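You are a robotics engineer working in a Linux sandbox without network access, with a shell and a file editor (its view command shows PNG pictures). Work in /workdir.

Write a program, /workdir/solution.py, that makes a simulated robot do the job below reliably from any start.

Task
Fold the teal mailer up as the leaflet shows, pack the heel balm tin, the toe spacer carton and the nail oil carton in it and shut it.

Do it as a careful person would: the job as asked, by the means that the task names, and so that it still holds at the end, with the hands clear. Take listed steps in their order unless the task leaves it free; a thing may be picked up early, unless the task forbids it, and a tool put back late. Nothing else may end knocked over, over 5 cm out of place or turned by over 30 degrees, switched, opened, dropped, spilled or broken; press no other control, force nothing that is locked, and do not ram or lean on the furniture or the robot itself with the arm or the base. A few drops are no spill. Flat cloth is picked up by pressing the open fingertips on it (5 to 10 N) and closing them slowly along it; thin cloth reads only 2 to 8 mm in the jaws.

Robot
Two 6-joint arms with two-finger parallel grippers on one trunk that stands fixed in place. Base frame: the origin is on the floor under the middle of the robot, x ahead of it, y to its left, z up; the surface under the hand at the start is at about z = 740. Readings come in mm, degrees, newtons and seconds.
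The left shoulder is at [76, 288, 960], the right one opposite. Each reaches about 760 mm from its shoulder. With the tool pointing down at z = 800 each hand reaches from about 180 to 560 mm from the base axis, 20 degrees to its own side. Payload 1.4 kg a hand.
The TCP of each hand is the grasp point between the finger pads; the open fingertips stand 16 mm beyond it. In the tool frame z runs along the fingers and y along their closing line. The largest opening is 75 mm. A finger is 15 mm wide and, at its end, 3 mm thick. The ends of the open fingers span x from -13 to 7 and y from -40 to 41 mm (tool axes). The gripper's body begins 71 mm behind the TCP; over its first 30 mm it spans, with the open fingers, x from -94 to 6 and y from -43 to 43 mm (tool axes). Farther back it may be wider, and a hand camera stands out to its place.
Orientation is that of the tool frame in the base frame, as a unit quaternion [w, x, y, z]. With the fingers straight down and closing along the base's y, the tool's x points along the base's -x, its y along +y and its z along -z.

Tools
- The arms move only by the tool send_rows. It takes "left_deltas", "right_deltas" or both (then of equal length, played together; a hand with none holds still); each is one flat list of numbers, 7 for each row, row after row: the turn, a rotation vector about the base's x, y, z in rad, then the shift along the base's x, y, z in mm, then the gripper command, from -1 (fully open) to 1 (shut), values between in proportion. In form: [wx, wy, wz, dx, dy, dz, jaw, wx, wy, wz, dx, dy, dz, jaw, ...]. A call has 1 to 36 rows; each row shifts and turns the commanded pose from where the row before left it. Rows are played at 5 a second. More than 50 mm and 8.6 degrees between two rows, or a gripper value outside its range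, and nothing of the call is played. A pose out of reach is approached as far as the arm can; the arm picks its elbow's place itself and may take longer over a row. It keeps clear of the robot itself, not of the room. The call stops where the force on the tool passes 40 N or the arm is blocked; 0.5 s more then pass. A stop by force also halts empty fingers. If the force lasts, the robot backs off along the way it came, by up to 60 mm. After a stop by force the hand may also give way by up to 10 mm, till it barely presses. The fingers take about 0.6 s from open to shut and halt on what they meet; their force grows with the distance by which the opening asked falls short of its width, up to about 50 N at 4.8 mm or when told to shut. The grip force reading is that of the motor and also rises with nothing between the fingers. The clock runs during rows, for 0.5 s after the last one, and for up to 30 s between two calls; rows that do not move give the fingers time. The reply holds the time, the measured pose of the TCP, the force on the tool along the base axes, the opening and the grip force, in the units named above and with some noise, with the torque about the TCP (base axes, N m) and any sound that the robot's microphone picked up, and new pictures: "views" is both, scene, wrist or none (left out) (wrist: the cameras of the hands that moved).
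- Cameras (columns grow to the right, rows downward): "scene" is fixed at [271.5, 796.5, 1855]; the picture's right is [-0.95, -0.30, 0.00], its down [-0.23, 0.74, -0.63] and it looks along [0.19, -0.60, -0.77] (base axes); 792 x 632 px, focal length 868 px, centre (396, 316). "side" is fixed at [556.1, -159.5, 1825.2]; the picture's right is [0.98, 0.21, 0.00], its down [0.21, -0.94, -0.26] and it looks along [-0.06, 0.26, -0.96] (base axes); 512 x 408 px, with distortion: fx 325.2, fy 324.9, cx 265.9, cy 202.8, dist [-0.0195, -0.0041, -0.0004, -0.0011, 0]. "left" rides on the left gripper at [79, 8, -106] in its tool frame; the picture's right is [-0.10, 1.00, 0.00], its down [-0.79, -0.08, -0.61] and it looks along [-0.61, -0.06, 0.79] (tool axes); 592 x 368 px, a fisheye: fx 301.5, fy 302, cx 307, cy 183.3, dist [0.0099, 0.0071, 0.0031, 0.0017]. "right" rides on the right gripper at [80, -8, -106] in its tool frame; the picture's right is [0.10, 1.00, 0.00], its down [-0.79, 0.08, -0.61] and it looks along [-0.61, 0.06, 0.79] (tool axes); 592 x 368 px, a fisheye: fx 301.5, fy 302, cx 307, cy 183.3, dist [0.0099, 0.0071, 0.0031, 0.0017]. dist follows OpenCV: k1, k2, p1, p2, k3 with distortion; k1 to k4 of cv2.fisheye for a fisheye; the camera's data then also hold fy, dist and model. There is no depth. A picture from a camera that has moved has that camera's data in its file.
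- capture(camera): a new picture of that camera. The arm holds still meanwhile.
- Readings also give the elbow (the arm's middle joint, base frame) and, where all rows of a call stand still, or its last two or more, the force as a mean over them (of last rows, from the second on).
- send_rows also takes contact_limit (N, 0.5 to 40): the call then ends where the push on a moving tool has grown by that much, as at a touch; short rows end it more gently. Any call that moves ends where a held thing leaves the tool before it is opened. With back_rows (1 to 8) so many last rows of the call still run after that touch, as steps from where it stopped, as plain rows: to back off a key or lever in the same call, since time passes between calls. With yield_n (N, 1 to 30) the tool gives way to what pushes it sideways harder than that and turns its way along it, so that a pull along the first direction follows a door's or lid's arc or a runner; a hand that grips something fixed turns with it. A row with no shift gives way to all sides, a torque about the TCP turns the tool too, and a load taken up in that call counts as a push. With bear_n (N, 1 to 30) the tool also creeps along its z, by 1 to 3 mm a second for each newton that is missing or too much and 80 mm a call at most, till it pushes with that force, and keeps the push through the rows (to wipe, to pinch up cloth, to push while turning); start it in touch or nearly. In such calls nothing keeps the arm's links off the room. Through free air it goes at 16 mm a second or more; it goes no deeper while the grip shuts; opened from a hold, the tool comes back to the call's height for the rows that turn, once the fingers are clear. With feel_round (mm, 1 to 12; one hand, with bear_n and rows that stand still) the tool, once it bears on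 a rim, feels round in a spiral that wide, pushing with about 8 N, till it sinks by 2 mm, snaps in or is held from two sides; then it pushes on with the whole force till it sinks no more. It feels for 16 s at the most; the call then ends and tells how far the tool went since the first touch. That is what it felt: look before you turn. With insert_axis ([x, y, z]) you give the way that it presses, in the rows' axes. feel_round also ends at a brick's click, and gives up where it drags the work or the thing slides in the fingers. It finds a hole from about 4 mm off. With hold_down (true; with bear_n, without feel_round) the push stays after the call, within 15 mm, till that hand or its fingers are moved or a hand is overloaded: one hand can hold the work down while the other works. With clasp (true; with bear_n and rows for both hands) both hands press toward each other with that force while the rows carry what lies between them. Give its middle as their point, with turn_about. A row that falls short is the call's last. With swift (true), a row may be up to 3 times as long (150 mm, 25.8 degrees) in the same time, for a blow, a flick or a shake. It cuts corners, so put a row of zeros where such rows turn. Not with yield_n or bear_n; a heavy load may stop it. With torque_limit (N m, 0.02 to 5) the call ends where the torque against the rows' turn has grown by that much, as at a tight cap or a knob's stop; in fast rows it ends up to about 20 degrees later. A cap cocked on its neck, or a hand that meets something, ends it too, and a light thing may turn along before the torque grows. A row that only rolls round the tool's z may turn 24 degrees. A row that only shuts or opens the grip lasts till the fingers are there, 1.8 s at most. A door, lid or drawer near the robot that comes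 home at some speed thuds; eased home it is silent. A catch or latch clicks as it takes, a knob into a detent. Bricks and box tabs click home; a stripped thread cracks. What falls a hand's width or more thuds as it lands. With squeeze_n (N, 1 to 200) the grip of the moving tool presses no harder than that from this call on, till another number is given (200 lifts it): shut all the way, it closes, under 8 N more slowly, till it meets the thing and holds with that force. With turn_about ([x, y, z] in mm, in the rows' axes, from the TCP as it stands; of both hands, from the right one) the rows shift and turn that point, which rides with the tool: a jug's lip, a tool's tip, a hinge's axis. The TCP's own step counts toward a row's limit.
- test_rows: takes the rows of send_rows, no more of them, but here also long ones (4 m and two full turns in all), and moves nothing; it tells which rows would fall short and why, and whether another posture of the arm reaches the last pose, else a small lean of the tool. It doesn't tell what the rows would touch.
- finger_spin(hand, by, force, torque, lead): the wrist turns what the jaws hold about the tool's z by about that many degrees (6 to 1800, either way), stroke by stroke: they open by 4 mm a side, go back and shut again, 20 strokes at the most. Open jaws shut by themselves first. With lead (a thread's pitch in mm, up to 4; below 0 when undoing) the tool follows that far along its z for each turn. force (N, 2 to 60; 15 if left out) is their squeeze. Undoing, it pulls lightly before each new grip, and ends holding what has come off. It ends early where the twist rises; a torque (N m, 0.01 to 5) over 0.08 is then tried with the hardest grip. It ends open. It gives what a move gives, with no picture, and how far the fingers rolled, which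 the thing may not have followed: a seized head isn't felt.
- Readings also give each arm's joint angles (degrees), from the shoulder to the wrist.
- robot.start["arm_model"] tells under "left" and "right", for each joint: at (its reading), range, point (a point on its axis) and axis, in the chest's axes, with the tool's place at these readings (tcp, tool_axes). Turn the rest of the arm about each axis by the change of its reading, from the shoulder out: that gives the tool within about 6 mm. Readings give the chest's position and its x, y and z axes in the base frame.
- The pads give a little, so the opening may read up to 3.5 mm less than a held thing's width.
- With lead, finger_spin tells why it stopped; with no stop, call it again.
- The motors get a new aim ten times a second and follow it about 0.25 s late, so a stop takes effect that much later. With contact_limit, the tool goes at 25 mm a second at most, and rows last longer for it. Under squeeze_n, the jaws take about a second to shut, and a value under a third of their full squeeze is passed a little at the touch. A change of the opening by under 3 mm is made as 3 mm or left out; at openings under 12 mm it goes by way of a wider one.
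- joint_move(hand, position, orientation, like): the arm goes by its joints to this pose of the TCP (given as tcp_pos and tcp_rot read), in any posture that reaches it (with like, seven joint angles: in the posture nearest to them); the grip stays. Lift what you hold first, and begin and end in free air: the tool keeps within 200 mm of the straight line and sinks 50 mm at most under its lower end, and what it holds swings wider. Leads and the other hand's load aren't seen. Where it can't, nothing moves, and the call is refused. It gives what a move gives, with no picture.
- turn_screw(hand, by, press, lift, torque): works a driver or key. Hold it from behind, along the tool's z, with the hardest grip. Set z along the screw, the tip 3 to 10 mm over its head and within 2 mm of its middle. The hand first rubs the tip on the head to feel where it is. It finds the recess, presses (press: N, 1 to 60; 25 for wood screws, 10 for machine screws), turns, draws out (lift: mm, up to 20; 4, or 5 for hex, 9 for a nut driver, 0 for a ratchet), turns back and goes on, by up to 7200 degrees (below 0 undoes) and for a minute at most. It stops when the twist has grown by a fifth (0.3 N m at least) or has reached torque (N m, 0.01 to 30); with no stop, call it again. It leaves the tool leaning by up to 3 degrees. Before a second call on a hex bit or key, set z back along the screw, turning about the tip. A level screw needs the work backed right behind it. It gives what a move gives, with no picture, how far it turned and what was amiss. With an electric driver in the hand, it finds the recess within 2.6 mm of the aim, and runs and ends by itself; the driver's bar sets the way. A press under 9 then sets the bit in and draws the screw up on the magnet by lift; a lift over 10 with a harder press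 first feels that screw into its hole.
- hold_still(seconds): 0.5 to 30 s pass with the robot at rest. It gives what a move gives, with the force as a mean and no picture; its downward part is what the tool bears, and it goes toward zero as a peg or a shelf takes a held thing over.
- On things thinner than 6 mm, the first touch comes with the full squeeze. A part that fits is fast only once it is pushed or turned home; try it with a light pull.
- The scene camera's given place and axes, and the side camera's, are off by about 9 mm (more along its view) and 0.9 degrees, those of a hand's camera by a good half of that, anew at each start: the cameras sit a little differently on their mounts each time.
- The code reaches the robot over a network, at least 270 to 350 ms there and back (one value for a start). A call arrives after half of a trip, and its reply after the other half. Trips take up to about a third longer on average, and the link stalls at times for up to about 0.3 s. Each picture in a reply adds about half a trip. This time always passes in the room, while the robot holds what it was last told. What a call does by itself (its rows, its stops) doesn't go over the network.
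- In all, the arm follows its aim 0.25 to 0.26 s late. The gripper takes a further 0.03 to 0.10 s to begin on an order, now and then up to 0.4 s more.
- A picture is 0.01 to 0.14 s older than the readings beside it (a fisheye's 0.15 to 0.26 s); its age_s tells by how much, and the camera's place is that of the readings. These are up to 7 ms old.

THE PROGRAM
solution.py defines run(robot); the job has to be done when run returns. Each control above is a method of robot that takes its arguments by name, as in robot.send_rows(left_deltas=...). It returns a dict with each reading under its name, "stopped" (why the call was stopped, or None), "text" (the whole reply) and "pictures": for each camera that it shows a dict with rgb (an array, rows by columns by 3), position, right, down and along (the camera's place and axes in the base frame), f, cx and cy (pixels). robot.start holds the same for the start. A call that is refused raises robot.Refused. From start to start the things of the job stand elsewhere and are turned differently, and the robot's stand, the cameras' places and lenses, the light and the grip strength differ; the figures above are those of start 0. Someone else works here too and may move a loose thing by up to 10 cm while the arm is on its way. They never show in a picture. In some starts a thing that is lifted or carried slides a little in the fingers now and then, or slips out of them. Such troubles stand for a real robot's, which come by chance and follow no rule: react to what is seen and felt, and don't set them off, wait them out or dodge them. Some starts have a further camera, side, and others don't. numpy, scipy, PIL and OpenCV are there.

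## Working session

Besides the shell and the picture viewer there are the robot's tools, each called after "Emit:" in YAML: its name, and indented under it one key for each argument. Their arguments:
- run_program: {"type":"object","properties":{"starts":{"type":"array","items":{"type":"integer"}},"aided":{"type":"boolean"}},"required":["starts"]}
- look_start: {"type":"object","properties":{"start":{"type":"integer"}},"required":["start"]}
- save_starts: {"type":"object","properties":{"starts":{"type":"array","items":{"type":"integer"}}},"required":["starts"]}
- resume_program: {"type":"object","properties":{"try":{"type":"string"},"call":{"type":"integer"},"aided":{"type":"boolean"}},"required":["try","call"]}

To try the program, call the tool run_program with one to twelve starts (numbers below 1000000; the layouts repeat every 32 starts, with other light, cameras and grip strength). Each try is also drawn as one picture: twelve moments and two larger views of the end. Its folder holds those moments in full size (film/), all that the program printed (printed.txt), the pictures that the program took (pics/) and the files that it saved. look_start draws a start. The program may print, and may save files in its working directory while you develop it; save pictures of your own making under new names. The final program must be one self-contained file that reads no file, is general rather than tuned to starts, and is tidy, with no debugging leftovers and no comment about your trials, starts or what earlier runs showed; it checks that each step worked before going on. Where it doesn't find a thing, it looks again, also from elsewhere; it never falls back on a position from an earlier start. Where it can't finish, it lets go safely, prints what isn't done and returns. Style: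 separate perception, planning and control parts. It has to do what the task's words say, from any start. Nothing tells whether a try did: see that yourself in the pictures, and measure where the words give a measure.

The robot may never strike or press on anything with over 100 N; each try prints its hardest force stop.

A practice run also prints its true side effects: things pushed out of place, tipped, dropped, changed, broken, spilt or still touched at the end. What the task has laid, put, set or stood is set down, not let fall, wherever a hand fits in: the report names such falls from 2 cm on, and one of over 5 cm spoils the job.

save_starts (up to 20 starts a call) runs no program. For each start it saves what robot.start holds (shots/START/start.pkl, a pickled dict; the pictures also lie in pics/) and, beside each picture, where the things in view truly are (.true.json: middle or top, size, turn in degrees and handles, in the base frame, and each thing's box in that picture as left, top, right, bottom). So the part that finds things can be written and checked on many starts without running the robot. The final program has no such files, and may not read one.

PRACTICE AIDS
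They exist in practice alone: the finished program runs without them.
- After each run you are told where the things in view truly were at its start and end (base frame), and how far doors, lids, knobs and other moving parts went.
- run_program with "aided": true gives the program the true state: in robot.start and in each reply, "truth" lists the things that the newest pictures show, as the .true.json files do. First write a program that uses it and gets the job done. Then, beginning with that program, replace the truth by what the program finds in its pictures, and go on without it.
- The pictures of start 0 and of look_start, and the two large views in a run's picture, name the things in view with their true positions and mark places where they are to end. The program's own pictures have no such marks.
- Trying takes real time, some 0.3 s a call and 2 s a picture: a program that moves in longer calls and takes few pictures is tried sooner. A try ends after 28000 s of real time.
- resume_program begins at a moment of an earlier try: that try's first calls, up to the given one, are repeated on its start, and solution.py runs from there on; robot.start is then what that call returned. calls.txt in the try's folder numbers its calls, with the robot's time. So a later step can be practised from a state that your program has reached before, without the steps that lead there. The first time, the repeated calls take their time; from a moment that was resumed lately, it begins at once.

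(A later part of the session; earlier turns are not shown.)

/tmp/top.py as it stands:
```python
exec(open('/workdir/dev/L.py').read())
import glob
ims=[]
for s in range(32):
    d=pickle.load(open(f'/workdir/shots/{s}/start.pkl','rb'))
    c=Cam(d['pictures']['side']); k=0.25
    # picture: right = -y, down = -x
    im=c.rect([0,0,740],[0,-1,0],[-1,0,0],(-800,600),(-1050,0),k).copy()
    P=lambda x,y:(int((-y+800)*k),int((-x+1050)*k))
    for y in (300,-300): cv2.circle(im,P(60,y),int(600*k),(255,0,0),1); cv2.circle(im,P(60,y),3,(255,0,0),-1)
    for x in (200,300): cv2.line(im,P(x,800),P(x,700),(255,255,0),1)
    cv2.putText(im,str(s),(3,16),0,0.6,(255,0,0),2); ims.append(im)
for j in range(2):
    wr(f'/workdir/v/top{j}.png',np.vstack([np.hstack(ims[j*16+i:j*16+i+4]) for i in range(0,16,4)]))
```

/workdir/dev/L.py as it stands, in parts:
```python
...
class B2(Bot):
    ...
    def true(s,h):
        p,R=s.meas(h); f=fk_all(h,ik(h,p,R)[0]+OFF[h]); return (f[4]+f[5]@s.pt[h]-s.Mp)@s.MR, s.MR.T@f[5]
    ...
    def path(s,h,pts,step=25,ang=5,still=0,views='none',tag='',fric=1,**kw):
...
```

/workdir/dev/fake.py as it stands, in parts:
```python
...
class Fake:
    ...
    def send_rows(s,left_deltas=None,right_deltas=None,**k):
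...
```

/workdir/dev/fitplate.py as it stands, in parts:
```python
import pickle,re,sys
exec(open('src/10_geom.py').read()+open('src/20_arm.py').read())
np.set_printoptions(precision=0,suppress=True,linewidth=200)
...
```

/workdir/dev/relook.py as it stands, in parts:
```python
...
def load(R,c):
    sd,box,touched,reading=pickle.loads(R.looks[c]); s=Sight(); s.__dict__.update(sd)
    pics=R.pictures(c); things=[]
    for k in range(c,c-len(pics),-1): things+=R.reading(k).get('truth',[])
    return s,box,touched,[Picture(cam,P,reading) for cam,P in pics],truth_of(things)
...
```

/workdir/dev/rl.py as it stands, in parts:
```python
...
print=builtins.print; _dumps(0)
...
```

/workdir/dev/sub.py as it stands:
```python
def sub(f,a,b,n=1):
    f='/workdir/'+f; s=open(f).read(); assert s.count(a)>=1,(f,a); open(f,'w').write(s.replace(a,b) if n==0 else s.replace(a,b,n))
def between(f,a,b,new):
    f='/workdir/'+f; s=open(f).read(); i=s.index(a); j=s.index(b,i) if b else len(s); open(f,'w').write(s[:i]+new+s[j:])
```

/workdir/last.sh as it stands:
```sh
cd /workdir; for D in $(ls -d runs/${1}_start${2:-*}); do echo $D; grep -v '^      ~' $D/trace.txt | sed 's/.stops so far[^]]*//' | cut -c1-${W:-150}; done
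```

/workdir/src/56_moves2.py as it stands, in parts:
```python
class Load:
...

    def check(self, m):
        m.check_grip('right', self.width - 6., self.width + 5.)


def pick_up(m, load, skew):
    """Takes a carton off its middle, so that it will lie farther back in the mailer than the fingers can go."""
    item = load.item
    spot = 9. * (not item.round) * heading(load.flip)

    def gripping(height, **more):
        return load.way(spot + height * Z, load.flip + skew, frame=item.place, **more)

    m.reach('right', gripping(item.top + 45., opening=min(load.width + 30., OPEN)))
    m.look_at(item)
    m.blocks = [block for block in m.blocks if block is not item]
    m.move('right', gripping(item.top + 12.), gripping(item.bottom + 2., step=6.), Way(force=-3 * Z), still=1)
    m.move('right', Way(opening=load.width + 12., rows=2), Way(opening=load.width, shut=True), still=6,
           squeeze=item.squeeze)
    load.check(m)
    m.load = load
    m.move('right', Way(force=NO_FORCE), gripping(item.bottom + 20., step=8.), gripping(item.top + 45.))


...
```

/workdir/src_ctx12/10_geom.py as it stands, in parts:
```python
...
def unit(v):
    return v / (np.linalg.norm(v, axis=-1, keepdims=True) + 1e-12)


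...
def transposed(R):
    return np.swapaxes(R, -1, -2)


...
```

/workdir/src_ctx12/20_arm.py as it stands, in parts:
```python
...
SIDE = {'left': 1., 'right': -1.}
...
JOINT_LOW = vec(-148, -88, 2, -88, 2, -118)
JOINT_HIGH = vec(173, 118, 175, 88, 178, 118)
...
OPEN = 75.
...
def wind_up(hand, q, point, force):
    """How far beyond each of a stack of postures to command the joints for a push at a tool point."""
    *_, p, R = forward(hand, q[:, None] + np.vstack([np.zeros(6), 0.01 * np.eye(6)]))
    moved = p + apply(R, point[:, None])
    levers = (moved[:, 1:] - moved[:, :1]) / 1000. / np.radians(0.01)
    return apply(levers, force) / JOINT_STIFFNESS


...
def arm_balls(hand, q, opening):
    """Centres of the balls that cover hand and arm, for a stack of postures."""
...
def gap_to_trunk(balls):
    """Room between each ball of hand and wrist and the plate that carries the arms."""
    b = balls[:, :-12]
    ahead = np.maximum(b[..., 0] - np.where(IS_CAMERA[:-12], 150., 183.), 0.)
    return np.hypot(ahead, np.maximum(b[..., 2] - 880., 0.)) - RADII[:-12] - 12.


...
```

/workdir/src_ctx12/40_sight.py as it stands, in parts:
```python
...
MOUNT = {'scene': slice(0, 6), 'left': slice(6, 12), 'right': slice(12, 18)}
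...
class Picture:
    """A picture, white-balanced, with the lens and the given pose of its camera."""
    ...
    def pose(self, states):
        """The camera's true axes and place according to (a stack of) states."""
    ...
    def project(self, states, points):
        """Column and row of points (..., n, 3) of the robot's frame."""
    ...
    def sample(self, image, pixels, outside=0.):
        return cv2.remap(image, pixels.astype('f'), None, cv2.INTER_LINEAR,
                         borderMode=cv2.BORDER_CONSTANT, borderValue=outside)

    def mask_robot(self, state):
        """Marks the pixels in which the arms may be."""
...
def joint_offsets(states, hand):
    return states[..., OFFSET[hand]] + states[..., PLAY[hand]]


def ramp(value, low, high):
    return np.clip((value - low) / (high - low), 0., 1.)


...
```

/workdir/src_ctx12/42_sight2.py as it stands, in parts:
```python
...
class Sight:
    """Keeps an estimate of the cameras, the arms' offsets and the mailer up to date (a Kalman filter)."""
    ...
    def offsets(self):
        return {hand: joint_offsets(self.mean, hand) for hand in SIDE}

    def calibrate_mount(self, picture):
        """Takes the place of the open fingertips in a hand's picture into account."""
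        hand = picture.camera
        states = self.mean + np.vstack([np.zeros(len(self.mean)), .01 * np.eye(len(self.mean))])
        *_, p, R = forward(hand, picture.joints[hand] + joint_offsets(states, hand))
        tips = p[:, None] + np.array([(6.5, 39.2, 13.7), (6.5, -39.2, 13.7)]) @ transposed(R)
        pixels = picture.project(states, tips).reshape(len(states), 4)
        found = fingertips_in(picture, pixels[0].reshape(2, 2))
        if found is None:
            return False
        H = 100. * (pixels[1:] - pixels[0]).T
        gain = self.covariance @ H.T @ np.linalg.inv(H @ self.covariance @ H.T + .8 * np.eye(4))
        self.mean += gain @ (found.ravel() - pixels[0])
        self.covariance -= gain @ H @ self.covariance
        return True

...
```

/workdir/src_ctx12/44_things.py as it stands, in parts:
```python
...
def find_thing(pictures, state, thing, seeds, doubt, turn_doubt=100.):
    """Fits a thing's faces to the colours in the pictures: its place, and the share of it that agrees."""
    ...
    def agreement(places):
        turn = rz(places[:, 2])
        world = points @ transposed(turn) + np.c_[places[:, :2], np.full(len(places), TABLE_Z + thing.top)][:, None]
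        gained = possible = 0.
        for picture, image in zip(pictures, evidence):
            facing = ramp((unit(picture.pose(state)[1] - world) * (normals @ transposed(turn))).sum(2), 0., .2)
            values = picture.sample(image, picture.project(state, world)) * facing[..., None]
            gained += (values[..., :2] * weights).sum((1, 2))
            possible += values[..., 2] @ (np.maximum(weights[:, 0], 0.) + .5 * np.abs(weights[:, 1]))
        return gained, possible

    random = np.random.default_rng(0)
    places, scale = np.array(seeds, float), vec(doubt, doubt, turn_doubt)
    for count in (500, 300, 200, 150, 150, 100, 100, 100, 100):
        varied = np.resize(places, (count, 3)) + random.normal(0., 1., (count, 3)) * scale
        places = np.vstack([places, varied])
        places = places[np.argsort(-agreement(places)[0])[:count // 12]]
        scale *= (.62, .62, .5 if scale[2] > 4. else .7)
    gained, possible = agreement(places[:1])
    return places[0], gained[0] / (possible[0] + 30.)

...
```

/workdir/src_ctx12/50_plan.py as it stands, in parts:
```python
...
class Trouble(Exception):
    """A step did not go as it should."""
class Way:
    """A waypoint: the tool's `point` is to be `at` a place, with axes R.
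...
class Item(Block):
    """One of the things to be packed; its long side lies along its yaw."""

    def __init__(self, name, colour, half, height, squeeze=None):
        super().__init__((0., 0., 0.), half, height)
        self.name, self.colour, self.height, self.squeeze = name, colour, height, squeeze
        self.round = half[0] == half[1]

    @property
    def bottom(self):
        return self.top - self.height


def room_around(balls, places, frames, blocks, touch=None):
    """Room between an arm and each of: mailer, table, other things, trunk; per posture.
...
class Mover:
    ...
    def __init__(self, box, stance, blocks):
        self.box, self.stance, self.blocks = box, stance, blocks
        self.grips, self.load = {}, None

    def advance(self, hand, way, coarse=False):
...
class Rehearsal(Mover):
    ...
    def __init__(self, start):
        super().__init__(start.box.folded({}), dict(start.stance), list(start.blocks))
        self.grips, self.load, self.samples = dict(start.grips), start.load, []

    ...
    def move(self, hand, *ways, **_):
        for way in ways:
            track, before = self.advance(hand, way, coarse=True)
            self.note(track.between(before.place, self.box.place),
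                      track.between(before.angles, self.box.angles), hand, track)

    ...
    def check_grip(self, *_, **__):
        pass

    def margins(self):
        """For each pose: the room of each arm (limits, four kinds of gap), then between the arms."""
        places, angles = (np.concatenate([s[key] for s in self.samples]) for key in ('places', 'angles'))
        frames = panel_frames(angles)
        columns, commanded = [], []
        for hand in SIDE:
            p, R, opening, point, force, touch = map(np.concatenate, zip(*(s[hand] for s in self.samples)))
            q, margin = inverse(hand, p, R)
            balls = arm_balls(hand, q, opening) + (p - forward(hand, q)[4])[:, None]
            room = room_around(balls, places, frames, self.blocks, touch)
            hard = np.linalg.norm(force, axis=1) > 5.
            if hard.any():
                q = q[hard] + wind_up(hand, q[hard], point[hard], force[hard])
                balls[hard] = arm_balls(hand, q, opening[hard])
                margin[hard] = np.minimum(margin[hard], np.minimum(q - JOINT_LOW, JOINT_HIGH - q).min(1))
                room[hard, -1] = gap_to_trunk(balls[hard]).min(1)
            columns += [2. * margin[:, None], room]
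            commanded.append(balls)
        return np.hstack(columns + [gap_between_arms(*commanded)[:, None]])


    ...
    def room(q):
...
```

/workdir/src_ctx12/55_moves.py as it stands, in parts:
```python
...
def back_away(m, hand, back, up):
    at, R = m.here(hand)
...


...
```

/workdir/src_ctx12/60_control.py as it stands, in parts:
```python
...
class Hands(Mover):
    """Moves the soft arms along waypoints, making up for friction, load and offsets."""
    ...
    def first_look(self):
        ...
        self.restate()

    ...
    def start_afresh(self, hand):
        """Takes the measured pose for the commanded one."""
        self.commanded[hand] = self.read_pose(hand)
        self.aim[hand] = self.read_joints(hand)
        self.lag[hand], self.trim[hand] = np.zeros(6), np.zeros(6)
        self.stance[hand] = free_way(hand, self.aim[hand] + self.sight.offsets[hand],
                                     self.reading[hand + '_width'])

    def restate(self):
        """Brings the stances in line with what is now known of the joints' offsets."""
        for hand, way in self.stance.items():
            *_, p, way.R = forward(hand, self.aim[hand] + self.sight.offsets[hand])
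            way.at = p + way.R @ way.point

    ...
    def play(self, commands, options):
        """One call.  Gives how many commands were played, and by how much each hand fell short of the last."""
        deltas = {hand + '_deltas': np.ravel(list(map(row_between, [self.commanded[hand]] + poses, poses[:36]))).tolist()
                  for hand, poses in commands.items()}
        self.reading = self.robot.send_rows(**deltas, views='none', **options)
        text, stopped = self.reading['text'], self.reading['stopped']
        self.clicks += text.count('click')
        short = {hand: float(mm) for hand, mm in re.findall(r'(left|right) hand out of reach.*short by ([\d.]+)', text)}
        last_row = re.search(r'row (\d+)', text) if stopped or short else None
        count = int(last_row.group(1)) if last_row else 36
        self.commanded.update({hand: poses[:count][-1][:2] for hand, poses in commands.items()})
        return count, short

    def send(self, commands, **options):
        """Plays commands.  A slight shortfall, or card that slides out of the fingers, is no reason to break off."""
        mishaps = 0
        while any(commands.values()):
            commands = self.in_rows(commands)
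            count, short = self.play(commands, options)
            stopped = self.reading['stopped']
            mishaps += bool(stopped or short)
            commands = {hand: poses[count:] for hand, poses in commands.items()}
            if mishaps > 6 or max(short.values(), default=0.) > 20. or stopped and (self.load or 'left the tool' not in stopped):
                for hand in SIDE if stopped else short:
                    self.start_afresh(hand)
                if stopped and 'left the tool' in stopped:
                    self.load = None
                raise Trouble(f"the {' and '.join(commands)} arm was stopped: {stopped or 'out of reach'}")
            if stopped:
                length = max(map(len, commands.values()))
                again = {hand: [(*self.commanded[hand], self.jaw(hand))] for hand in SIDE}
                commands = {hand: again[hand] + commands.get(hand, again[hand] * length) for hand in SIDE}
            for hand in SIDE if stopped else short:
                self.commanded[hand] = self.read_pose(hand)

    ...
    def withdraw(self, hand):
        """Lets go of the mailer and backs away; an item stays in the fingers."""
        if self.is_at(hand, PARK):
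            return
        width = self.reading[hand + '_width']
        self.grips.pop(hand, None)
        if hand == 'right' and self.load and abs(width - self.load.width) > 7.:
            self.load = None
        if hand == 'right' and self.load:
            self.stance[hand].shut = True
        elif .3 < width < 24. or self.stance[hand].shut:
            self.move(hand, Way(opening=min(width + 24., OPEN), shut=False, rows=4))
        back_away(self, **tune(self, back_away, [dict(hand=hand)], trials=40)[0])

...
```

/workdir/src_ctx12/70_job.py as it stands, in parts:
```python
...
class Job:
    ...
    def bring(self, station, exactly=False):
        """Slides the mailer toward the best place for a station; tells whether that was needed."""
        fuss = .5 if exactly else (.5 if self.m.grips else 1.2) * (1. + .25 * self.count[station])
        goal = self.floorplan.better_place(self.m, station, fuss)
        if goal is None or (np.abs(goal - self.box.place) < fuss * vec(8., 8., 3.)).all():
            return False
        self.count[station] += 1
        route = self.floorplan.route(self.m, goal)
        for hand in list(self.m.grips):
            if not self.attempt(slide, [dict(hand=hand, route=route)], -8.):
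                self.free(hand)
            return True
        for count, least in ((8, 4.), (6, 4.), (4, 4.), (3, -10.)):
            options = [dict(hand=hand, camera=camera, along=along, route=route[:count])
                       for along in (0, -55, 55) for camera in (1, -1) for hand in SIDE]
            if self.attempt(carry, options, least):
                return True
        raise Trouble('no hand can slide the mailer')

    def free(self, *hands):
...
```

```bash
cd /workdir && W=130 sh last.sh 059 14 | head -8; ls shots | tr '\n' ' '; ls shots/14 shots/14/pics; cat dev/fake.py | head -40; cat dev/dry.py
```

```text
runs/059_start14
# find the things @0 t=0 real=17
   [5] look lr 0.97 [333 173 -14] err [-5 3 0]  
   [5] spot True toe  [305 -248 -12] top 25 q 0.36 true [307 -242 756] -9.0 tilt 0
   [5] spot True nail [320 -174 -7] top 26 q 0.49 true [320 -168 757] -4.0 tilt 0
   [5] spot True heel [295 -339 9] top 25 q 0.38 true [294 -322 756] -15.0 tilt 0
   board [303 -238 81] q 0.67 [307 -245 744] -9.0
   [8] look lr 0.97 [333 173 -14] err [-4 3 0]  
0 1 10 11 12 13 14 15 16 17 18 19 2 20 21 22 23 24 25 26 27 28 29 3 30 31 4 5 6 7 8 9 shots/14:
pics
start.pkl

shots/14/pics:
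000_left.json
000_left.png
000_left.true.json
000_right.json
000_right.png
000_right.true.json
000_scene.json
000_scene.png
000_scene.true.json
000_side.json
000_side.png
000_side.true.json
"""dry run: python3 dev/fake.py START"""
import sys,pickle,os,numpy as np
from scipy.spatial.transform import Rotation as Ro
G={'__name__':'sol'}; exec(compile(open('/workdir/solution.py').read(),'solution.py','exec'),G)
class Fake:
    class Refused(Exception): pass
    def __init__(s,start):
        s.pose={}; s.start=start; s.t=0; s.n=0; s.m=None
    def rep(s):
        r=dict(time_s=s.t,stopped=None,text='',pictures={},truth=[])
        for h in G['SIDE']:
            p,R=s.pose.get(h,s.m.commanded[h]); q=Ro.from_matrix(R).as_quat()
            r.update({h+'_tcp_pos':list(p),h+'_tcp_rot':[q[3],*q[:3]],h+'_force':[0,0,0],h+'_width':s.m.stance[h].opening})
        return r
    def send_rows(s,left_deltas=None,right_deltas=None,**k):
        for d in (left_deltas,right_deltas):
            if d is not None:
                d=np.reshape(d,(-1,7)); assert 1<=len(d)<=36 and np.linalg.norm(d[:,:3],axis=1).max()<np.radians(8.6) and np.linalg.norm(d[:,3:6],axis=1).max()<50; n=len(d)
        for h,d in (('left',left_deltas),('right',right_deltas)):
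            if d is not None:
                p,R=s.pose.get(h,s.m.commanded[h])
                for r in np.reshape(d,(-1,7)): p=p+r[3:6]; R=Ro.from_rotvec(r[:3]).as_matrix()@R
                s.pose[h]=p,R
        s.t+=.2*n+.85; return s.rep()
    def capture(s,camera): s.t+=.6; return s.rep()
    def hold_still(s,seconds): s.t+=seconds; return s.rep()
f=Fake(pickle.load(open(f'/workdir/shots/{sys.argv[1]}/start.pkl','rb')))
init=G['DevHands'].__init__
def _init(self,*a): init(self,*a); f.m=self; self.verbose=len(sys.argv)>2
G['DevHands'].__init__=_init; G['DevHands'].check_grip=lambda *a,**k:None; G['DevHands'].until_clicks=lambda s,c,a:a[:1]; G['DRY']=True
os.chdir('/tmp'); G['run'](f)
"""dry run with perfect sight: python3 dev/dry.py starts..."""
import os; os.environ['OPENBLAS_NUM_THREADS']='1'; os.environ['OMP_NUM_THREADS']='1'
exec(open('/workdir/dev/top.py').read().split("if __name__")[0])
from scipy.spatial.transform import Rotation as Ro
cv2.setNumThreads(1)
class Fake:
    class Refused(Exception): pass
    def __init__(s,start): s.pose={}; s.start=start; s.t=0; s.n=0; s.pics=0; s.m=None
    def rep(s):
        r=dict(time_s=s.t,stopped=None,text='',pictures={})
        for h in SIDE:
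            p,R=s.pose.get(h,s.m.commanded[h]); q=Ro.from_matrix(R).as_quat()
            r.update({h+'_tcp_pos':list(p),h+'_tcp_rot':[q[3],*q[:3]],h+'_force':[0,0,0],h+'_width':s.m.stance[h].opening})
        return r
    def send_rows(s,left_deltas=None,right_deltas=None,**k):
        for h,d in (('left',left_deltas),('right',right_deltas)):
            if d is not None:
                d=np.reshape(d,(-1,7)); assert 1<=len(d)<=36 and np.linalg.norm(d[:,:3],axis=1).max()<np.radians(8.6) and np.linalg.norm(d[:,3:6],axis=1).max()<50 and np.abs(d[:,6]).max()<=1; n=len(d)
                p,R=s.pose.get(h,s.m.commanded[h])
                for r in d: p=p+r[3:6]; R=Ro.from_rotvec(r[:3]).as_matrix()@R
                s.pose[h]=p,R
        s.t+=.2*n+.85; s.n+=1; return s.rep()
class DryHands(Hands):
    def check_grip(s,*a): pass
    def until_clicks(s,c,a): return a[:1]
    def observe(s,*h): s.robot.pics+=1+len(h); return True
    def look_at(s,i): s.robot.pics+=1
    def move(s,hand,*w,**k):
        super().move(hand,*w,**k)
        if s.load: st=s.stance['right']; s.true[s.load.item.name]=vec(*st.at[:2],np.degrees(np.arctan2(st.R[0,1],-st.R[1,1]))-s.load.flip)
class DryJob(Job):
    def survey(s):
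        n=s.n; s.stand_back(); s.board.place=board(n).place; s.m.true={i.name:vec(*layout(n)[i.name]['centre'][:2],layout(n)[i.name]['yaw']) for i in s.items}
        for i in s.items: s.spot(i)
        s.m.blocks=[s.board,*s.items]; s.floorplan=Floorplan(EDGE[n],max(np.vstack(s.box.outlines())[:,0].max()+25.,700.))
    def find_board(s,seeds):
        s.m.blocks=[s.board,*s.items]
        if s.count['board']==1:
            s.count['board']+=1; d=30*unit((shoulder('right')-s.board.place)*(X+Y)); s.board.place+=d; s.m.true[s.tin.name]+=d
    def spot(s,i): s.note(i,s.m.true[i.name]); return True
    def attempt(s,move,options,least):
        t=time.time(); c,room=tune(s.m,move,options); y=why(s.m,move,c,1)
        if V or room<(LIM if room>=least else 99): print(f'  {s.n} {move.__name__} {y}{"" if room>=least else " REFUSED"} at',np.round(s.box.place).astype(int),*([show({k:v for k,v in c.items() if k!='item'}),f'{time.time()-t:.1f}s'] if V else []))
        if room>=least:
            move(s.m,**c); s.log.append(move.__name__)
            if 'route' in c: s.boxes.append(s.box.folded({}))
        return room>=least
V=os.environ.get('V'); LIM=float(os.environ.get('LIM',-6))
def dry(n,setup=None):
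    f=Fake(pickle.load(open(f'/workdir/shots/{n}/start.pkl','rb'))); m=f.m=DryHands(f,Sight()); m.box.place=vec(*start_place(n)); j=DryJob(m); j.n=n; j.log=[]; j.boxes=[]
    if setup: setup(j)
    t=time.time(); left=j.work(); print(n,'LEFT' if left else 'ok',left[:1],f'{time.time()-t:.0f}s robot {f.t:.0f}s calls {f.n} pics {f.pics}',*(np.round(b.place).astype(int) for b in j.boxes),flush=True); return j
if sys.argv[0].endswith('dry.py'):
    for n in sys.argv[1:]: dry(int(n))
```

```bash
cd /workdir && cat > dev/x_items.py <<'E'
"""own vs. cross scores of the item finder on the start pictures"""
exec(open('/workdir/dev/rl.py').read())
import json
cv2.setNumThreads(1)
C='/workdir/v/firstlooks.pkl'; cache=pickle.load(open(C,'rb')) if os.path.exists(C) else {}
def truth(n):
    T={}
    for c in ('scene','side','left','right'):
        f=f'/workdir/shots/{n}/pics/000_{c}.true.json'
        if os.path.exists(f):
            d=json.load(open(f)); d=d['things'] if isinstance(d,dict) else d
            for t in d: T.setdefault(t['name'],t)
    return T
class R0: pass
def setup(n):
    r=R0(); r.start=pickle.load(open(f'/workdir/shots/{n}/start.pkl','rb')); m=Hands(r,Sight())
    if n in cache:
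        m.sight.mean=cache[n]; m.pictures=[Picture(c,r.start['pictures'][c],r.start) for c in MOUNT]
        for p in m.pictures: p.mask_robot(m.sight.mean)
    else:
        m.first_look(); cache[n]=m.sight.mean; pickle.dump(cache,open(C,'wb'))
    return Job(m)
if sys.argv[0].endswith('x_items.py'):
  for n in map(int,sys.argv[1:]) if sys.argv[1:] else range(32):
    j=setup(n); m=j.m; T=truth(n); out=[]
    for it in j.items:
        it.top=it.height+8; row=[]
        for other in j.items:
            t=T[other.name]; pl,q=find_thing(m.pictures,m.sight.mean,it,[(*t['centre'][:2],t['yaw'])],5.)
            row.append(f'{q:.2f}'+('*' if other is it else ' '))
        out.append(' '.join(row))
    print(n,' | '.join(out),flush=True)
E
time python3 dev/x_items.py
```

```text
0 0.54* 0.25  0.19  | 0.28  0.44* 0.16  | 0.10  0.11  0.58*
1 0.56* 0.26  0.16  | 0.20  0.59* 0.18  | 0.10  0.12  0.51*
2 0.65* 0.26  0.23  | 0.28  0.53* 0.19  | 0.10  0.11  0.63*
3 0.51* 0.32  0.18  | 0.31  0.51* 0.24  | 0.13  0.10  0.67*
4 0.53* 0.24  0.23  | 0.24  0.44* 0.19  | 0.10  0.05  0.62*
5 0.65* 0.24  0.24  | 0.27  0.56* 0.19  | 0.11  0.11  0.65*
6 0.53* 0.21  0.22  | 0.31  0.48* 0.19  | 0.13  0.10  0.61*
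7 0.47* 0.18  0.24  | 0.28  0.35* 0.17  | 0.13  0.07  0.67*
8 0.58* 0.25  0.22  | 0.32  0.46* 0.20  | 0.11  0.09  0.70*
9 0.56* 0.24  0.19  | 0.26  0.56* 0.24  | 0.13  0.10  0.55*
10 0.64* 0.32  0.23  | 0.26  0.54* 0.15  | 0.13  0.12  0.62*
11 0.55* 0.28  0.17  | 0.25  0.55* 0.15  | 0.11  0.12  0.71*
12 0.43* 0.23  0.21  | 0.27  0.37* 0.16  | 0.10  0.09  0.54*
13 0.49* 0.27  0.19  | 0.32  0.36* 0.16  | 0.12  0.12  0.68*
14 0.57* 0.31  0.24  | 0.21  0.62* 0.21  | 0.10  0.13  0.65*
15 0.59* 0.28  0.16  | 0.26  0.57* 0.13  | 0.10  0.09  0.61*
16 0.57* 0.28  0.18  | 0.24  0.63* 0.15  | 0.12  0.13  0.62*
17 0.54* 0.24  0.20  | 0.26  0.50* 0.18  | 0.10  0.11  0.61*
18 0.52* 0.18  0.18  | 0.26  0.33* 0.18  | 0.13  0.11  0.57*
19 0.46* 0.28  0.23  | 0.29  0.44* 0.18  | 0.12  0.10  0.64*
20 0.62* 0.21  0.21  | 0.23  0.59* 0.20  | 0.12  0.11  0.65*
21 0.52* 0.22  0.16  | 0.18  0.41* 0.18  | 0.07  0.10  0.57*
22 0.55* 0.22  0.22  | 0.21  0.47* 0.18  | 0.11  0.09  0.52*
23 0.43* 0.25  0.21  | 0.27  0.45* 0.20  | 0.11  0.06  0.56*
24 0.61* 0.31  0.16  | 0.26  0.57* 0.13  | 0.10  0.09  0.50*
25 0.61* 0.29  0.18  | 0.25  0.61* 0.19  | 0.11  0.13  0.64*
26 0.43* 0.25  0.23  | 0.26  0.42* 0.24  | 0.11  0.10  0.66*
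27 0.57* 0.36  0.23  | 0.27  0.53* 0.23  | 0.10  0.13  0.48*
28 0.48* 0.28  0.22  | 0.26  0.52* 0.13  | 0.12  0.10  0.69*
29 0.65* 0.33  0.21  | 0.21  0.64* 0.19  | 0.09  0.10  0.62*
30 0.54* 0.28  0.22  | 0.20  0.61* 0.17  | 0.08  0.11  0.65*
31 0.62* 0.26  0.19  | 0.19  0.52* 0.23  | 0.10  0.10  0.61*
real	3m9.808s
user	3m8.590s
sys	0m1.068s
```

```bash
cd /workdir && python3 - <<'E'
exec(open('dev/sub.py').read())
f='src/44_things.py'
between(f,"        gained = possible = 0.\n","    random = np.random.default_rng(0)\n    places, scale",'''        values = 0.
        for picture, image in zip(pictures, evidence):
            facing = ramp((unit(picture.pose(state)[1] - world) * (normals @ transposed(turn))).sum(2), 0., .2)
            values += picture.sample(image, picture.project(state, world)) * facing[..., None]
        coloured = np.maximum(weights[:, 0], 0.)
        colour_seen = values[..., 0] @ coloured / (values[..., 2] @ coloured + 5.)
        OWN[0] = colour_seen[0]
        return ((values[..., :2] * weights).sum((1, 2)) * np.minimum(.15 + 3. * colour_seen, 1.),
                values[..., 2] @ (coloured + .5 * np.abs(weights[:, 1])))

''')
sub('dev/x_items.py',"row.append(f'{q:.2f}'","row.append(f'{q:.2f}/{OWN[0]*100:2.0f}'")
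sub('dev/x_items.py',"import json","import json; OWN=[0]")
E
time python3 dev/x_items.py
```

```text
0 0.56/52* 0.04/11  0.03/ 0  | 0.04/ 0  0.44/39* 0.02/ 0  | 0.02/ 0  0.02/ 0  0.58/66*
1 0.57/58* 0.05/ 5  0.02/ 0  | 0.03/ 0  0.59/56* 0.03/ 0  | 0.02/ 0  0.02/ 0  0.51/69*
2 0.65/66* 0.04/ 0  0.03/ 0  | 0.04/ 0  0.54/52* 0.03/ 0  | 0.02/ 0  0.02/ 0  0.63/71*
3 0.51/36* 0.05/ 0  0.03/ 0  | 0.05/ 0  0.55/41* 0.03/ 0  | 0.02/ 0  0.01/ 0  0.67/72*
4 0.53/57* 0.03/ 2  0.03/ 0  | 0.04/ 0  0.44/44* 0.03/ 0  | 0.01/ 0  0.01/ 0  0.62/76*
5 0.65/66* 0.04/ 0  0.04/ 0  | 0.04/ 0  0.56/52* 0.03/ 0  | 0.02/ 0  0.02/ 0  0.65/76*
6 0.53/46* 0.07/16  0.03/ 0  | 0.04/ 0  0.48/35* 0.02/ 0  | 0.02/ 0  0.01/ 0  0.63/74*
7 0.47/34* 0.04/ 5  0.04/ 0  | 0.04/ 0  0.30/24* 0.03/ 0  | 0.02/ 0  0.01/ 0  0.67/77*
8 0.58/52* 0.07/20  0.03/ 0  | 0.05/ 0  0.46/34* 0.02/ 0  | 0.02/ 0  0.01/ 0  0.70/76*
9 0.56/64* 0.04/ 0  0.03/ 0  | 0.03/ 0  0.56/60* 0.04/ 0  | 0.02/ 0  0.02/ 0  0.53/70*
10 0.64/65* 0.09/22  0.03/ 0  | 0.04/ 0  0.53/46* 0.02/ 0  | 0.02/ 0  0.02/ 0  0.62/74*
11 0.55/44* 0.04/ 0  0.03/ 0  | 0.04/ 0  0.55/41* 0.02/ 0  | 0.02/ 0  0.02/ 0  0.71/77*
12 0.48/42* 0.03/ 0  0.03/ 0  | 0.04/ 0  0.35/28* 0.02/ 0  | 0.02/ 0  0.01/ 0  0.57/69*
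13 0.49/33* 0.04/ 0  0.03/ 0  | 0.04/ 0  0.29/22* 0.02/ 0  | 0.02/ 0  0.02/ 0  0.68/74*
14 0.59/59* 0.04/ 0  0.03/ 0  | 0.03/ 0  0.62/53* 0.03/ 0  | 0.02/ 0  0.02/ 0  0.65/72*
15 0.59/59* 0.04/ 0  0.02/ 0  | 0.04/ 0  0.57/53* 0.02/ 0  | 0.02/ 0  0.01/ 0  0.60/67*
16 0.57/52* 0.04/ 0  0.03/ 0  | 0.04/ 0  0.63/55* 0.02/ 0  | 0.02/ 0  0.02/ 0  0.62/69*
17 0.55/57* 0.04/ 0  0.03/ 0  | 0.04/ 0  0.53/49* 0.03/ 0  | 0.02/ 0  0.02/ 0  0.61/72*
18 0.53/51* 0.07/21  0.03/ 0  | 0.04/ 0  0.33/27* 0.03/ 0  | 0.02/ 0  0.02/ 0  0.57/69*
19 0.46/28* 0.04/ 4  0.03/ 0  | 0.04/ 0  0.44/30* 0.03/ 0  | 0.02/ 0  0.02/ 0  0.68/74*
20 0.70/70* 0.04/ 0  0.03/ 0  | 0.04/ 0  0.59/55* 0.03/ 0  | 0.02/ 0  0.02/ 0  0.66/74*
21 0.51/59* 0.07/22  0.02/ 0  | 0.03/ 0  0.44/45* 0.03/ 0  | 0.01/ 0  0.01/ 0  0.57/70*
22 0.55/60* 0.05/11  0.03/ 0  | 0.03/ 0  0.48/48* 0.03/ 0  | 0.02/ 0  0.01/ 0  0.52/68*
23 0.43/35* 0.04/ 0  0.03/ 0  | 0.04/ 0  0.45/44* 0.03/ 0  | 0.02/ 0  0.01/ 0  0.57/72*
24 0.61/65* 0.05/ 7  0.02/ 0  | 0.04/ 0  0.58/59* 0.02/ 0  | 0.02/ 0  0.01/ 0  0.50/57*
25 0.61/61* 0.04/ 0  0.03/ 0  | 0.04/ 0  0.60/55* 0.03/ 0  | 0.02/ 0  0.02/ 0  0.64/75*
26 0.43/36* 0.04/ 0  0.05/ 0  | 0.04/ 0  0.41/37* 0.04/ 0  | 0.02/ 0  0.02/ 0  0.66/75*
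27 0.60/60* 0.05/ 0  0.02/ 0  | 0.03/ 0  0.53/51* 0.02/ 0  | 0.02/ 0  0.02/ 0  0.57/69*
28 0.48/41* 0.04/ 0  0.03/ 0  | 0.04/ 0  0.54/47* 0.02/ 0  | 0.02/ 0  0.01/ 0  0.69/76*
29 0.65/68* 0.05/ 0  0.03/ 0  | 0.03/ 0  0.64/64* 0.03/ 0  | 0.01/ 0  0.01/ 0  0.62/71*
30 0.54/52* 0.04/10  0.03/ 0  | 0.03/ 0  0.61/57* 0.03/ 0  | 0.01/ 0  0.02/ 0  0.65/72*
31 0.62/62* 0.04/ 0  0.04/ 0  | 0.03/ 0  0.53/51* 0.04/ 0  | 0.01/ 0  0.02/ 0  0.63/74*
real	1m4.840s
user	1m3.533s
sys	0m1.284s
```

```bash
cd /workdir && python3 - <<'E'
exec(open('dev/sub.py').read())
f='src/44_things.py'
sub(f,"        OWN[0] = colour_seen[0]\n","")
sub(f,".15 + 3. * colour_seen",".15 + 4. * colour_seen")
sub('src/20_arm.py',"150., 183.)","156., 183.)")
f='src/50_plan.py'
between(f,"            room = room_around(balls, places, frames, self.blocks, touch)\n            hard","        return np.hstack(columns",'''            room = room_around(balls, places, frames, self.blocks, touch)
            asked = q - self.offsets[hand]
            hard = np.linalg.norm(force, axis=1) > 5.
            if hard.any():
                asked[hard] += wind_up(hand, q[hard], point[hard], force[hard])
            commanded.append(arm_balls(hand, asked, opening))
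            room[:, -1] = gap_to_trunk(commanded[-1]).min(1)
            margin = np.minimum(margin, np.minimum(asked - JOINT_LOW, JOINT_HIGH - asked).min(1))
            columns += [2. * margin[:, None], room]
''')
sub(f,"        self.grips, self.load = {}, None\n","        self.grips, self.load, self.offsets = {}, None, {hand: np.zeros(6) for hand in SIDE}\n")
sub(f,"self.grips, self.load, self.samples = dict(start.grips), start.load, []","self.grips, self.load, self.offsets, self.samples = dict(start.grips), start.load, start.offsets, []")
f='src/60_control.py'
sub(f,"self.sight.offsets[","self.offsets[",0)
sub(f,'''joints' offsets."""
''','''joints' offsets."""
        self.offsets = {hand: joint_offsets(self.sight.mean, hand) for hand in SIDE}
''')
between('src/42_sight2.py',"    @property\n    def offsets","    def calibrate_mount","")
sub(f,"        mishaps = 0\n","        stops = 0\n")
sub(f,"mishaps += bool(stopped or short)","stops += bool(stopped)")
sub(f,"if mishaps > 6 or","if stops > 6 or")
sub(f,"        self.reading = self.robot.send_rows(**deltas, views='none', **options)\n",'''        try:
            self.reading = self.robot.send_rows(**deltas, views='none', **options)
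        except self.robot.Refused as refusal:
            for hand in commands:
                self.start_afresh(hand)
            raise Trouble(f'the robot refuses a move: {refusal}') from refusal
''')
between(f,"        if hand == 'right' and self.load and abs(width","        back_away(self,",'''        if hand == 'right' and width < 10.:
            self.load = None
        if hand == 'right' and self.load:
            self.stance[hand].shut = True
        elif width > .3 or self.stance[hand].shut:
            self.move(hand, Way(opening=np.clip(width + 12., 26., OPEN), shut=False, rows=4))
''')
f='src/56_moves2.py'
between(f,"\n    def check(self, m):","\n\ndef pick_up","")
sub(f,"    load.check(m)\n    m.load = load","    m.check_grip('right', load.width - 6., load.width + 5.)\n    m.load = load")
sub(f,"    load.check(m)\n","    m.check_grip('right', 10., OPEN)\n")
f='src/70_job.py'
sub(f,"        raise Trouble('no hand can slide the mailer')\n","        return False\n")
sub(f,"tells whether that was needed.","tells whether it did.")
E
grep -n "sight.offsets" src/* dev/*.py; sed -n 110,440p src/55_moves.py
```

```text
dev/x_pry.py:11:            *_,p,R=forward(hand,m.read_joints(hand)+m.sight.offsets[hand]); Tn,o=frame_of(m.box.place); w=m.reading[hand+'_width']
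        return fork.on_panel(angle, fork.length) - depth * fork.ray(90. - slant) - CARD / 2 * fork.inward

    def spanned(angle):
        return CARD + min(depth * np.tan(np.radians(90. - slant - angle)), fork.length * cos(angle))

    start, slant, depth = layout()
    wide = min(spanned(start) + 26., OPEN)
    m.reach(hand, Way(outer_at(start) - 12 * fork.inward + (depth + 15.) * fork.ray(90. - slant),
                      fork.axes(slant), fork.outer(wide), wide, touch=dict.fromkeys(m.box.in_line(name), ANYHOW)))
    m.look(hand)
    start, slant, depth = layout()
    wide = min(spanned(start) + 26., OPEN)
    beside = outer_at(start) - 12 * fork.inward
    narrow = spanned(start) + 3.
    m.move(hand, Way(beside + (depth + 10.) * fork.ray(90. - slant), fork.axes(slant), fork.outer(wide), wide),
           Way(beside, step=10.), Way(outer_at(start), step=6.),
           Way(point=fork.outer(narrow), opening=narrow, rows=3), Way(shut=True, force=-2 * Z),
           still=3, squeeze=HARDEST_GRIP)
    m.move(hand, *(Way(outer_at(a), point=fork.outer(spanned(a)), opening=spanned(a), folds={name: a},
                       force=-4 * Z, step=8.) for a in np.linspace(start, 90. - slant, 4)), still=1)
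    m.check_grip(hand, 0.3, 9.)
    return fork.length - depth, start


def clamped(fork, radius, angle, **more):
    """The waypoint at which the clamped panel stands at this angle."""
    return Way(fork.on_panel(angle, radius), fork.axes(90. - angle), fork.outer(0.),
               folds={fork.name: angle}, **more)


def swing_to(m, fork, radius, angle, **more):
    start = m.box[fork.name]
    count = int(abs(angle - start) / 15.) + 1
    return [clamped(fork, radius, a, **more) for a in np.linspace(start, angle, count + 1)[1:]]


def let_go(m, hand, fork, radius, tilt, rest):
    rest = m.box.locked.get(fork.name, rest)
    angle = max(rest, 90. - tilt)
    m.move(hand, *swing_to(m, fork, radius, angle, force=-2 * Z))
    wide = min(24. + fork.length * sin(angle - rest), OPEN)
    spot = fork.on_panel(angle, radius) + 10 * fork.ray(angle + 90.)
    m.move(hand, Way(spot + 8 * Z, point=fork.inner(wide), opening=wide, shut=False, force=NO_FORCE,
                     rows=4, folds={fork.name: rest}),
           Way(spot + (fork.length - radius + 20.) * fork.ray(angle), step=15.))


@tunable(lean=(-45, 10, 45), along=(-70, 0, 70), tilt=(5, 13, 35))
def hold(m, hand, camera, lean, along, tilt, route=()):
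    """Takes the mailer by its front wall, slides it along a route of places and keeps hold of it."""
    fork = Fork('front', camera, lean, along)
    radius, rest = take_hold(m, hand, fork, tilt, 46. if m.box['front'] < 60. else 36.)
    m.grips[hand] = let_go, fork, radius, tilt, max(rest, rest_after(86.))
    m.move(hand, *swing_to(m, fork, radius, max(86.5, rest), force=-4 * Z))
    slide(m, hand, route)


@tunable()
def slide(m, hand, route):
    at, R = m.here(hand)
    m.move(hand, *(Way(at, R, force=-3 * Z, place=place, step=18., turn=5.) for place in route), Way(force=-6 * Z))


def release(m, hand):
    """Ends whatever hold the hand has on the mailer."""
    if hand in m.grips:
        how, *arguments = m.grips.pop(hand)
        how(m, hand, *arguments)


@tunable(**hold.limits)
def carry(m, hand, **how):
    hold(m, hand, **how)
    release(m, hand)


@tunable(lean=(-30, 4, 30), along=(-50, 45, 50), tilt=(20, 20, 45))
def set_front_wall(m, hand, camera, lean, along, tilt, angle):
    """Folds the front wall so far over that it springs back to upright."""
    fork = Fork('front', camera, lean, along)
    radius, _ = take_hold(m, hand, fork, tilt, 34.)
    m.move(hand, *swing_to(m, fork, radius, angle, force=-5 * Z), still=2)
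    let_go(m, hand, fork, radius, tilt, rest_after(angle))


def lift_off(m, hand, distance=40.):
    at, R = m.here(hand)
    m.move(hand, Way(force=NO_FORCE), Way(at + 10 * Z, step=10.), Way(at + 10 * Z - distance * R[:, 2]))


@tunable(back=(0, 50, 60), up=(0, 20, 70))
def back_away(m, hand, back, up):
    at, R = m.here(hand)
    m.move(hand, Way(at + up * Z - back * R[:, 2], step=15.))


def fingertip_on(m, name, u, v, folds, R, force, **more):
    """The waypoint at which the shut fingertips have pushed a panel to these angles."""
    spot, normal = m.box.folded(folds).on_panel(name, u, v)
    return Way(spot - CARD / 2 * normal, R, tip_corner(R, normal), force=force * normal, folds=folds, **more)


@tunable(u=(-25, -21, -14), v=(10, 27, 50), lean_u=(-42, -38, -30), lean_v=(-10, 12, 25), camera=(70, 80, 100))
def pin_for_lid(m, u, v, lean_u, lean_v, camera):
    """The right hand pins the base, leaning away from the lid, which will come to lie against it."""
    touch = dict.fromkeys(('front', 'lid', 'tuck', 'left wing', 'right wing'), WITH_PALM)
    press_down(m, 'right', vec(u, v, CARD), posture(-14., lean_v, camera), 0., 22.)
    m.move('right', Way(R=posture(lean_u, lean_v, camera), touch=touch, folds={'front': min(m.box['front'], 100. + lean_u)}))
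    m.grips['right'] = lift_off, 140.
    m.imagine({'back': 142., 'lid': -30.})


@tunable(lean=(-25, 0, 45), azimuth=(180, 185, 200))
def lift_lid(m, lean, azimuth, push=8., angle=55.):
    """The outer finger's pad bears on the far edge of a wing and takes it up by friction."""
    fork = Fork('back', -1, lean, 0.)
    fork.azimuth = azimuth
    inward, edge, wide, tilt = heading(azimuth), vec(230., 110., 0.), 45., 8.
    m.reach('left', Way(edge - 14 * inward + 30 * Z, fork.axes(tilt), fork.outer(wide), wide, touch={'left wing': ANYHOW}))
    m.look('left')

    def lifted(wall, push, lift):
        folds = {'back': wall, 'lid': min(.7 * wall, 4. * lift)}
        spot, normal = m.box.folded(folds).on_panel('left wing', *edge[:2])
        toward = unit(vec(HALF_DEPTH, 65., 0.) - spot)
        return Way(spot, fork.axes(tilt - .5 * (wall + folds['lid'])), force=push * toward + lift * normal,
                   folds=folds, step=12.)

    m.move('left', Way(edge - 14 * inward + 8 * Z, step=10.), Way(edge - 14 * inward + Z, force=-4 * Z, step=2.),
           Way(edge + Z, force=4 * inward - 3 * Z, rows=4), Way(force=push * inward - 2 * Z, rows=2))
    m.move('left', *(lifted(wall, push, 1.8) for wall in (3., 9., 18., 30., 42., angle)),
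           lifted(.7 * angle, push, .8), lifted(rest_after(angle - 15.), 0., 0.))
    at, R = m.here('left')
    m.move('left', Way(at - 15 * inward - 40 * R[:, 2]))


@tunable(first_lean=(-25, 16, 35), last_lean=(-25, 10, 35), first_along=(10, 50, 70), last_along=(10, 50, 70),
         last_tilt=(10, 30, 45))
def set_back_wall(m, first_lean, last_lean, first_along, last_along, last_tilt, angle):
    """From behind the lid, folds the back wall so far over that it springs back to upright.

    Once the left hand bears down on the mailer through the wall, the right one gets out from under the lid.
    """
    def pushing(wall, moment):
        lean, along = (np.interp(wall, (45., 115.), ends) for ends in ((first_lean, last_lean), (first_along, last_along)))
        u = np.interp(wall + max(lid, 0.), (30., 55., 72., 85., 100., 120.), (280., 268., 225., 185., 150., 122.))
        R = Fork('back', -1, lean, 0.).axes(np.clip(132. - wall, last_tilt, 52.))
        return fingertip_on(m, 'lid' if u > 125. else 'back', u, along, {'back': wall, 'lid': min(112. - wall, lid)}, R,
                            moment / (u - HALF_DEPTH), step=16.)

    def aside(wall):
        return Way(pushing(wall, 0.).at + (20 * X if wall > 60. else -22 * Z))

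    def bearing(wall, forth, down):
        way = pushing(wall, 0.)
        way.force = vec(-forth, 0., -down)
        return way

    lid = m.box['lid']
    first = pushing(m.box['back'], 0.)
    m.reach('left', Way(first.at + 55 * X - 18 * Z, first.R, first.point, 0.,
                        touch=dict.fromkeys(('tuck', 'lid', 'back'), ANYHOW)))
    m.look('left')
    start, lid = m.box['back'], m.box['lid']
    walls = [wall for wall in (35., 50., 62., 72., 85., 100., 112., 125., 135.) if wall > start + 7.]
    m.move('left', aside(start), *(pushing(wall, 170. + 2. * wall) for wall in walls), bearing(142., 2., 8.), still=1)
    release(m, 'right')
    m.park('right')
    m.move('left', bearing(angle, .5, 15.), still=1)
    m.push_home('left', -Z, 24.)
    lid = 0.
    last = pushing(86., 0.)
    m.move('left', bearing(135., .5, 3.), pushing(110., 50.), last,
           Way(last.at + 45 * X - 5 * Z, folds={'left back ear': -22., 'right back ear': -22.}))


def sweep_limits(first, last):
    """Limits for the first and the last posture of a sweep (two leans and the camera's azimuth)."""
    ranges = {'u': (-55, 50), 'v': (-40, 65), 'camera': (60, 300)}
    return {f'{end}_{name}': (low, usual, high) for end, posture in (('first', first), ('last', last))
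            for (name, (low, high)), usual in zip(ranges.items(), posture)}


def sweep(m, side, name, spots, moment, angle, postures, giving=0., brace=0.):
    """Folds a flap about an upright crease with the shut fingertips, from one posture to another."""
    hand, start = FLANK[side], m.box[name]
    first, last = (vec(*(postures[f'{end}_{part}'] for part in ('u', 'v', 'camera'))) for end in ('first', 'last'))
    radius = abs(spots[0][1] - PANELS[INDEX[name]].crease[1])
    parent = PANELS[INDEX[name]].parent
    upright = m.box[parent]

    def pushing(a, share=1.):
        done = np.clip(a / angle, 0., 1.)
        u, v, camera = first + done * (last - first)
        spot = spots[0] + done * (spots[1] - spots[0])
        folds = {name: a, parent: min(upright + share * giving * (cos(a) + .6), 92.)}
        return fingertip_on(m, name, *spot, folds, posture(u, side * v, side * camera),
                            share * moment / radius, step=8.)

    clear = pushing(start - 22., 0.)
    m.reach(hand, Way(clear.at - 45 * clear.R[:, 2], clear.R, clear.point, 0., touch={name: FROM_OUTSIDE}))
    m.look(hand)
    start, upright = m.box[name], m.box[parent]
    m.move(hand, Way(pushing(start - 22., 0.).at, step=15.), pushing(start, 0.),
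           *(pushing(a) for a in np.linspace(start, angle, 9)[1:]), still=1, brace=brace)
    rest = rest_after(angle)
    clear = pushing(rest - 20., 0.)
    m.move(hand, pushing(angle - 25., .6), pushing(angle - 50., .3), pushing(rest, 0.), Way(clear.at, clear.R, clear.point),
           Way(clear.at - 45 * clear.R[:, 2]), brace=brace)


@tunable(**sweep_limits((-9, 50, 95), (-1, 44, 128)))
def fold_front_ear(m, side, angle, **postures):
    spot = vec(-98., side * 145.)
    sweep(m, side, FLANK[side] + ' front ear', (spot, spot), 90., angle, postures)


@tunable(**sweep_limits((7, 56, 181), (-25, 26, 266)))
def fold_back_ear(m, side, angle, **postures):
    spots = vec(86., side * 147.), vec(98., side * 145.)
    sweep(m, side, FLANK[side] + ' back ear', spots, 90., angle, postures, giving=7.)


def tip_up(m, hand, side, angle):
    """The holding hand rolls the mailer about the lower edge of its own side."""
    at, R = m.here(hand)
    pivot, turn = -side * HALF_WIDTH * Y, rx(side * angle)
    m.move(hand, Way(pivot + turn @ (at - pivot), turn @ R, force=-6 * Z * (angle < 0.), turn=3.))


def side_panels(side):
    return [f'{FLANK[side]} {part}' for part in ('outer', 'top', 'inner', 'front ear', 'back ear')]


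def note_locked(box, side):
    box.lock({'front': 90., **dict(zip(side_panels(side), (90., 87., 93., 90., 90.)))})


def on_side_wall(m, side, lean, along, wall, roll, radius, tilt, opening, force):
    """The waypoint at which the inner finger holds a side wall at an angle, rolled over by another."""
    outer, top, inner, *_ = side_panels(side)
    fork, folds = Fork(outer, -side, lean, 0.), {outer: wall, top: roll / 2, inner: roll / 2}
    spot, normal = m.box.folded(folds).on_panel(inner, along, side * (173.1 + radius))
    return Way(spot - CARD / 2 * normal, fork.axes(tilt), fork.inner(opening + 6. * (roll < 90.)), opening,
               force=force * normal, folds=folds, step=14.)


@tunable(lean=(-10, 29, 45), along=(-35, -8, 35))
def raise_side_wall(m, side, lean, along):
    """While the other hand tips the mailer, the fingers get under a side wall and swing it up."""
    def pushing(wall, roll, radius, tilt, force):
        return on_side_wall(m, side, lean, along, wall, roll, radius, tilt, 0., force)

    hand, under = FLANK[side], vec(along, side * 212., 12.)
    first = pushing(0., 0., 40., 52., 0.)
    m.reach(hand, Way(under + vec(0., side * 50., 35.), first.R, first.point, 0.,
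                      touch=dict.fromkeys(side_panels(side), ANYHOW)))
    m.look(hand)
    tip_up(m, OTHER[hand], side, 11.)
    m.move(hand, Way(under + side * 35 * Y, folds={hand + ' outer': 20.}), Way(under))
    m.move(hand, pushing(28., 5., 42., 52., 1.5))
    tip_up(m, OTHER[hand], side, -11.)
    last = pushing(rest_after(90.), 0., 42., 52., 0.)
    m.move(hand, pushing(45., 8., 42., 52., 1.7), pushing(65., 8., 38., 48., 1.8), pushing(90., 10., 30., 42., 2.5),
           pushing(65., 4., 38., 48., .8), last, Way(last.at + side * 45 * Y))


@tunable(lean=(48, 49, 51), along=(26, 36, 40), first_lean=(-10, 29, 50))
def roll_side_wall(m, side, lean, along, first_lean):
    """Rolls a raised side wall over the ears and presses its tabs home with a sliding pinch and the palm."""
    hand = FLANK[side]
    outer, top, inner, *_ = side_panels(side)
    fork, rolled = Fork(outer, -side, lean, 0.), m.box[top] + m.box[inner]

    def pushing(wall, roll, *more):
        share = np.clip((wall + roll - 50.) / 110., 0., 1.)
        return on_side_wall(m, side, first_lean + share * (lean - first_lean), along - 40. * (1. - share),
                            wall, max(roll, rolled), *more)

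    def outside():
        return pushing(m.box[outer], 0., 42., 52., 0., 0.)

    first = outside()
    m.reach(hand, Way(first.at + vec(0., side * 40., rolled / 3), first.R, first.point, 0.,
                      touch=dict.fromkeys(side_panels(side), WITH_PALM)))
    m.look(hand)
    m.move(hand, outside(), pushing(max(65., m.box[outer]), 8., 38., 48., 0., 1.), pushing(88., 10., 42., 35., 0., 2.))
    m.move(hand, pushing(92., 45., 47., 25., 60., 4.), pushing(92., 70., 47., 18., 70., 4.),
           pushing(91., 95., 47., 12., 64., 4.))

    def pinching(roll, tilt):
        way = pushing(90., roll, 47., tilt, 0., 0.)
        way.opening = (HALF_WIDTH + CARD / 2 - side * way.at[1]) / cos(tilt) + 2.
        way.point, way.force = fork.inner(way.opening), 4. * cos(roll - 90.) * -Z - Z
        return way

    m.move(hand, pinching(115., 10.), pinching(135., 6.), pinching(155., 3.))
    seat = vec(along - (TIP - PALM)[2] * sin(lean), side * 99.8, WALL + CARD + 4.)
    m.move(hand, Way(seat - side * 6 * Y + 6 * Z, fork.axes(0.), PALM, 23., force=-Z, step=4.))
    for squeeze, push in m.until_clicks(2, ((12., 22.), (9., 28.), (15., 30.), (7., 30.))):
        m.move(hand, Way(force=-Z), Way(opening=23., shut=False, rows=2), Way(seat - side * 4 * Y + 13 * Z))
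        m.move(hand, Way(seat + 13 * Z, opening=9., shut=True, folds={top: 90., inner: 90.}), still=3,
               squeeze=HARDEST_GRIP)
        m.move(hand, Way(rows=2), Way(seat, force=-push * Z), still=3, squeeze=squeeze)
    m.move(hand, Way(force=-6 * Z))
    m.move(hand, Way(opening=9., shut=True), still=2, squeeze=HARDEST_GRIP)
    note_locked(m.box, side)
    m.grips[hand] = open_and_leave, 30., 65., 40.


def open_and_leave(m, hand, opening=40., back=62., up=0.):
    m.move(hand, Way(force=NO_FORCE), Way(opening=opening, shut=False, rows=3))
    at, R = m.here(hand)
    m.move(hand, Way(at + up * Z - back * R[:, 2]))


@tunable(lean_u=(0, 12, 45), lean_v=(10, 62, 65), camera=(60, 179, 300))
def stand_back_wall(m, side, lean_u, lean_v, camera, push):
    """Nudges the back wall on until its ears rest on the base."""
    hand, R = FLANK[side], posture(lean_u, side * lean_v, side * camera)

    def pushing(angle, force):
        return fingertip_on(m, 'back', 108., side * 88., {'back': angle}, R, force, step=8.)

    clear = pushing(m.box['back'], 0.)
    m.reach(hand, Way(clear.at + 18 * X - 40 * R[:, 2], R, clear.point, 0.,
                      touch=dict.fromkeys(('back', 'lid', hand + ' wing'), FROM_OUTSIDE)))
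    m.look(hand)
    m.move(hand, Way(pushing(m.box['back'], 0.).at + 18 * X), pushing(m.box['back'], 0.), pushing(93., push), still=1)
    m.push_home(hand, -X, push + 2.)
    m.move(hand, Way(pushing(90., 0.).at + 18 * X, force=NO_FORCE), Way(clear.at + 18 * X - 40 * R[:, 2]))
```

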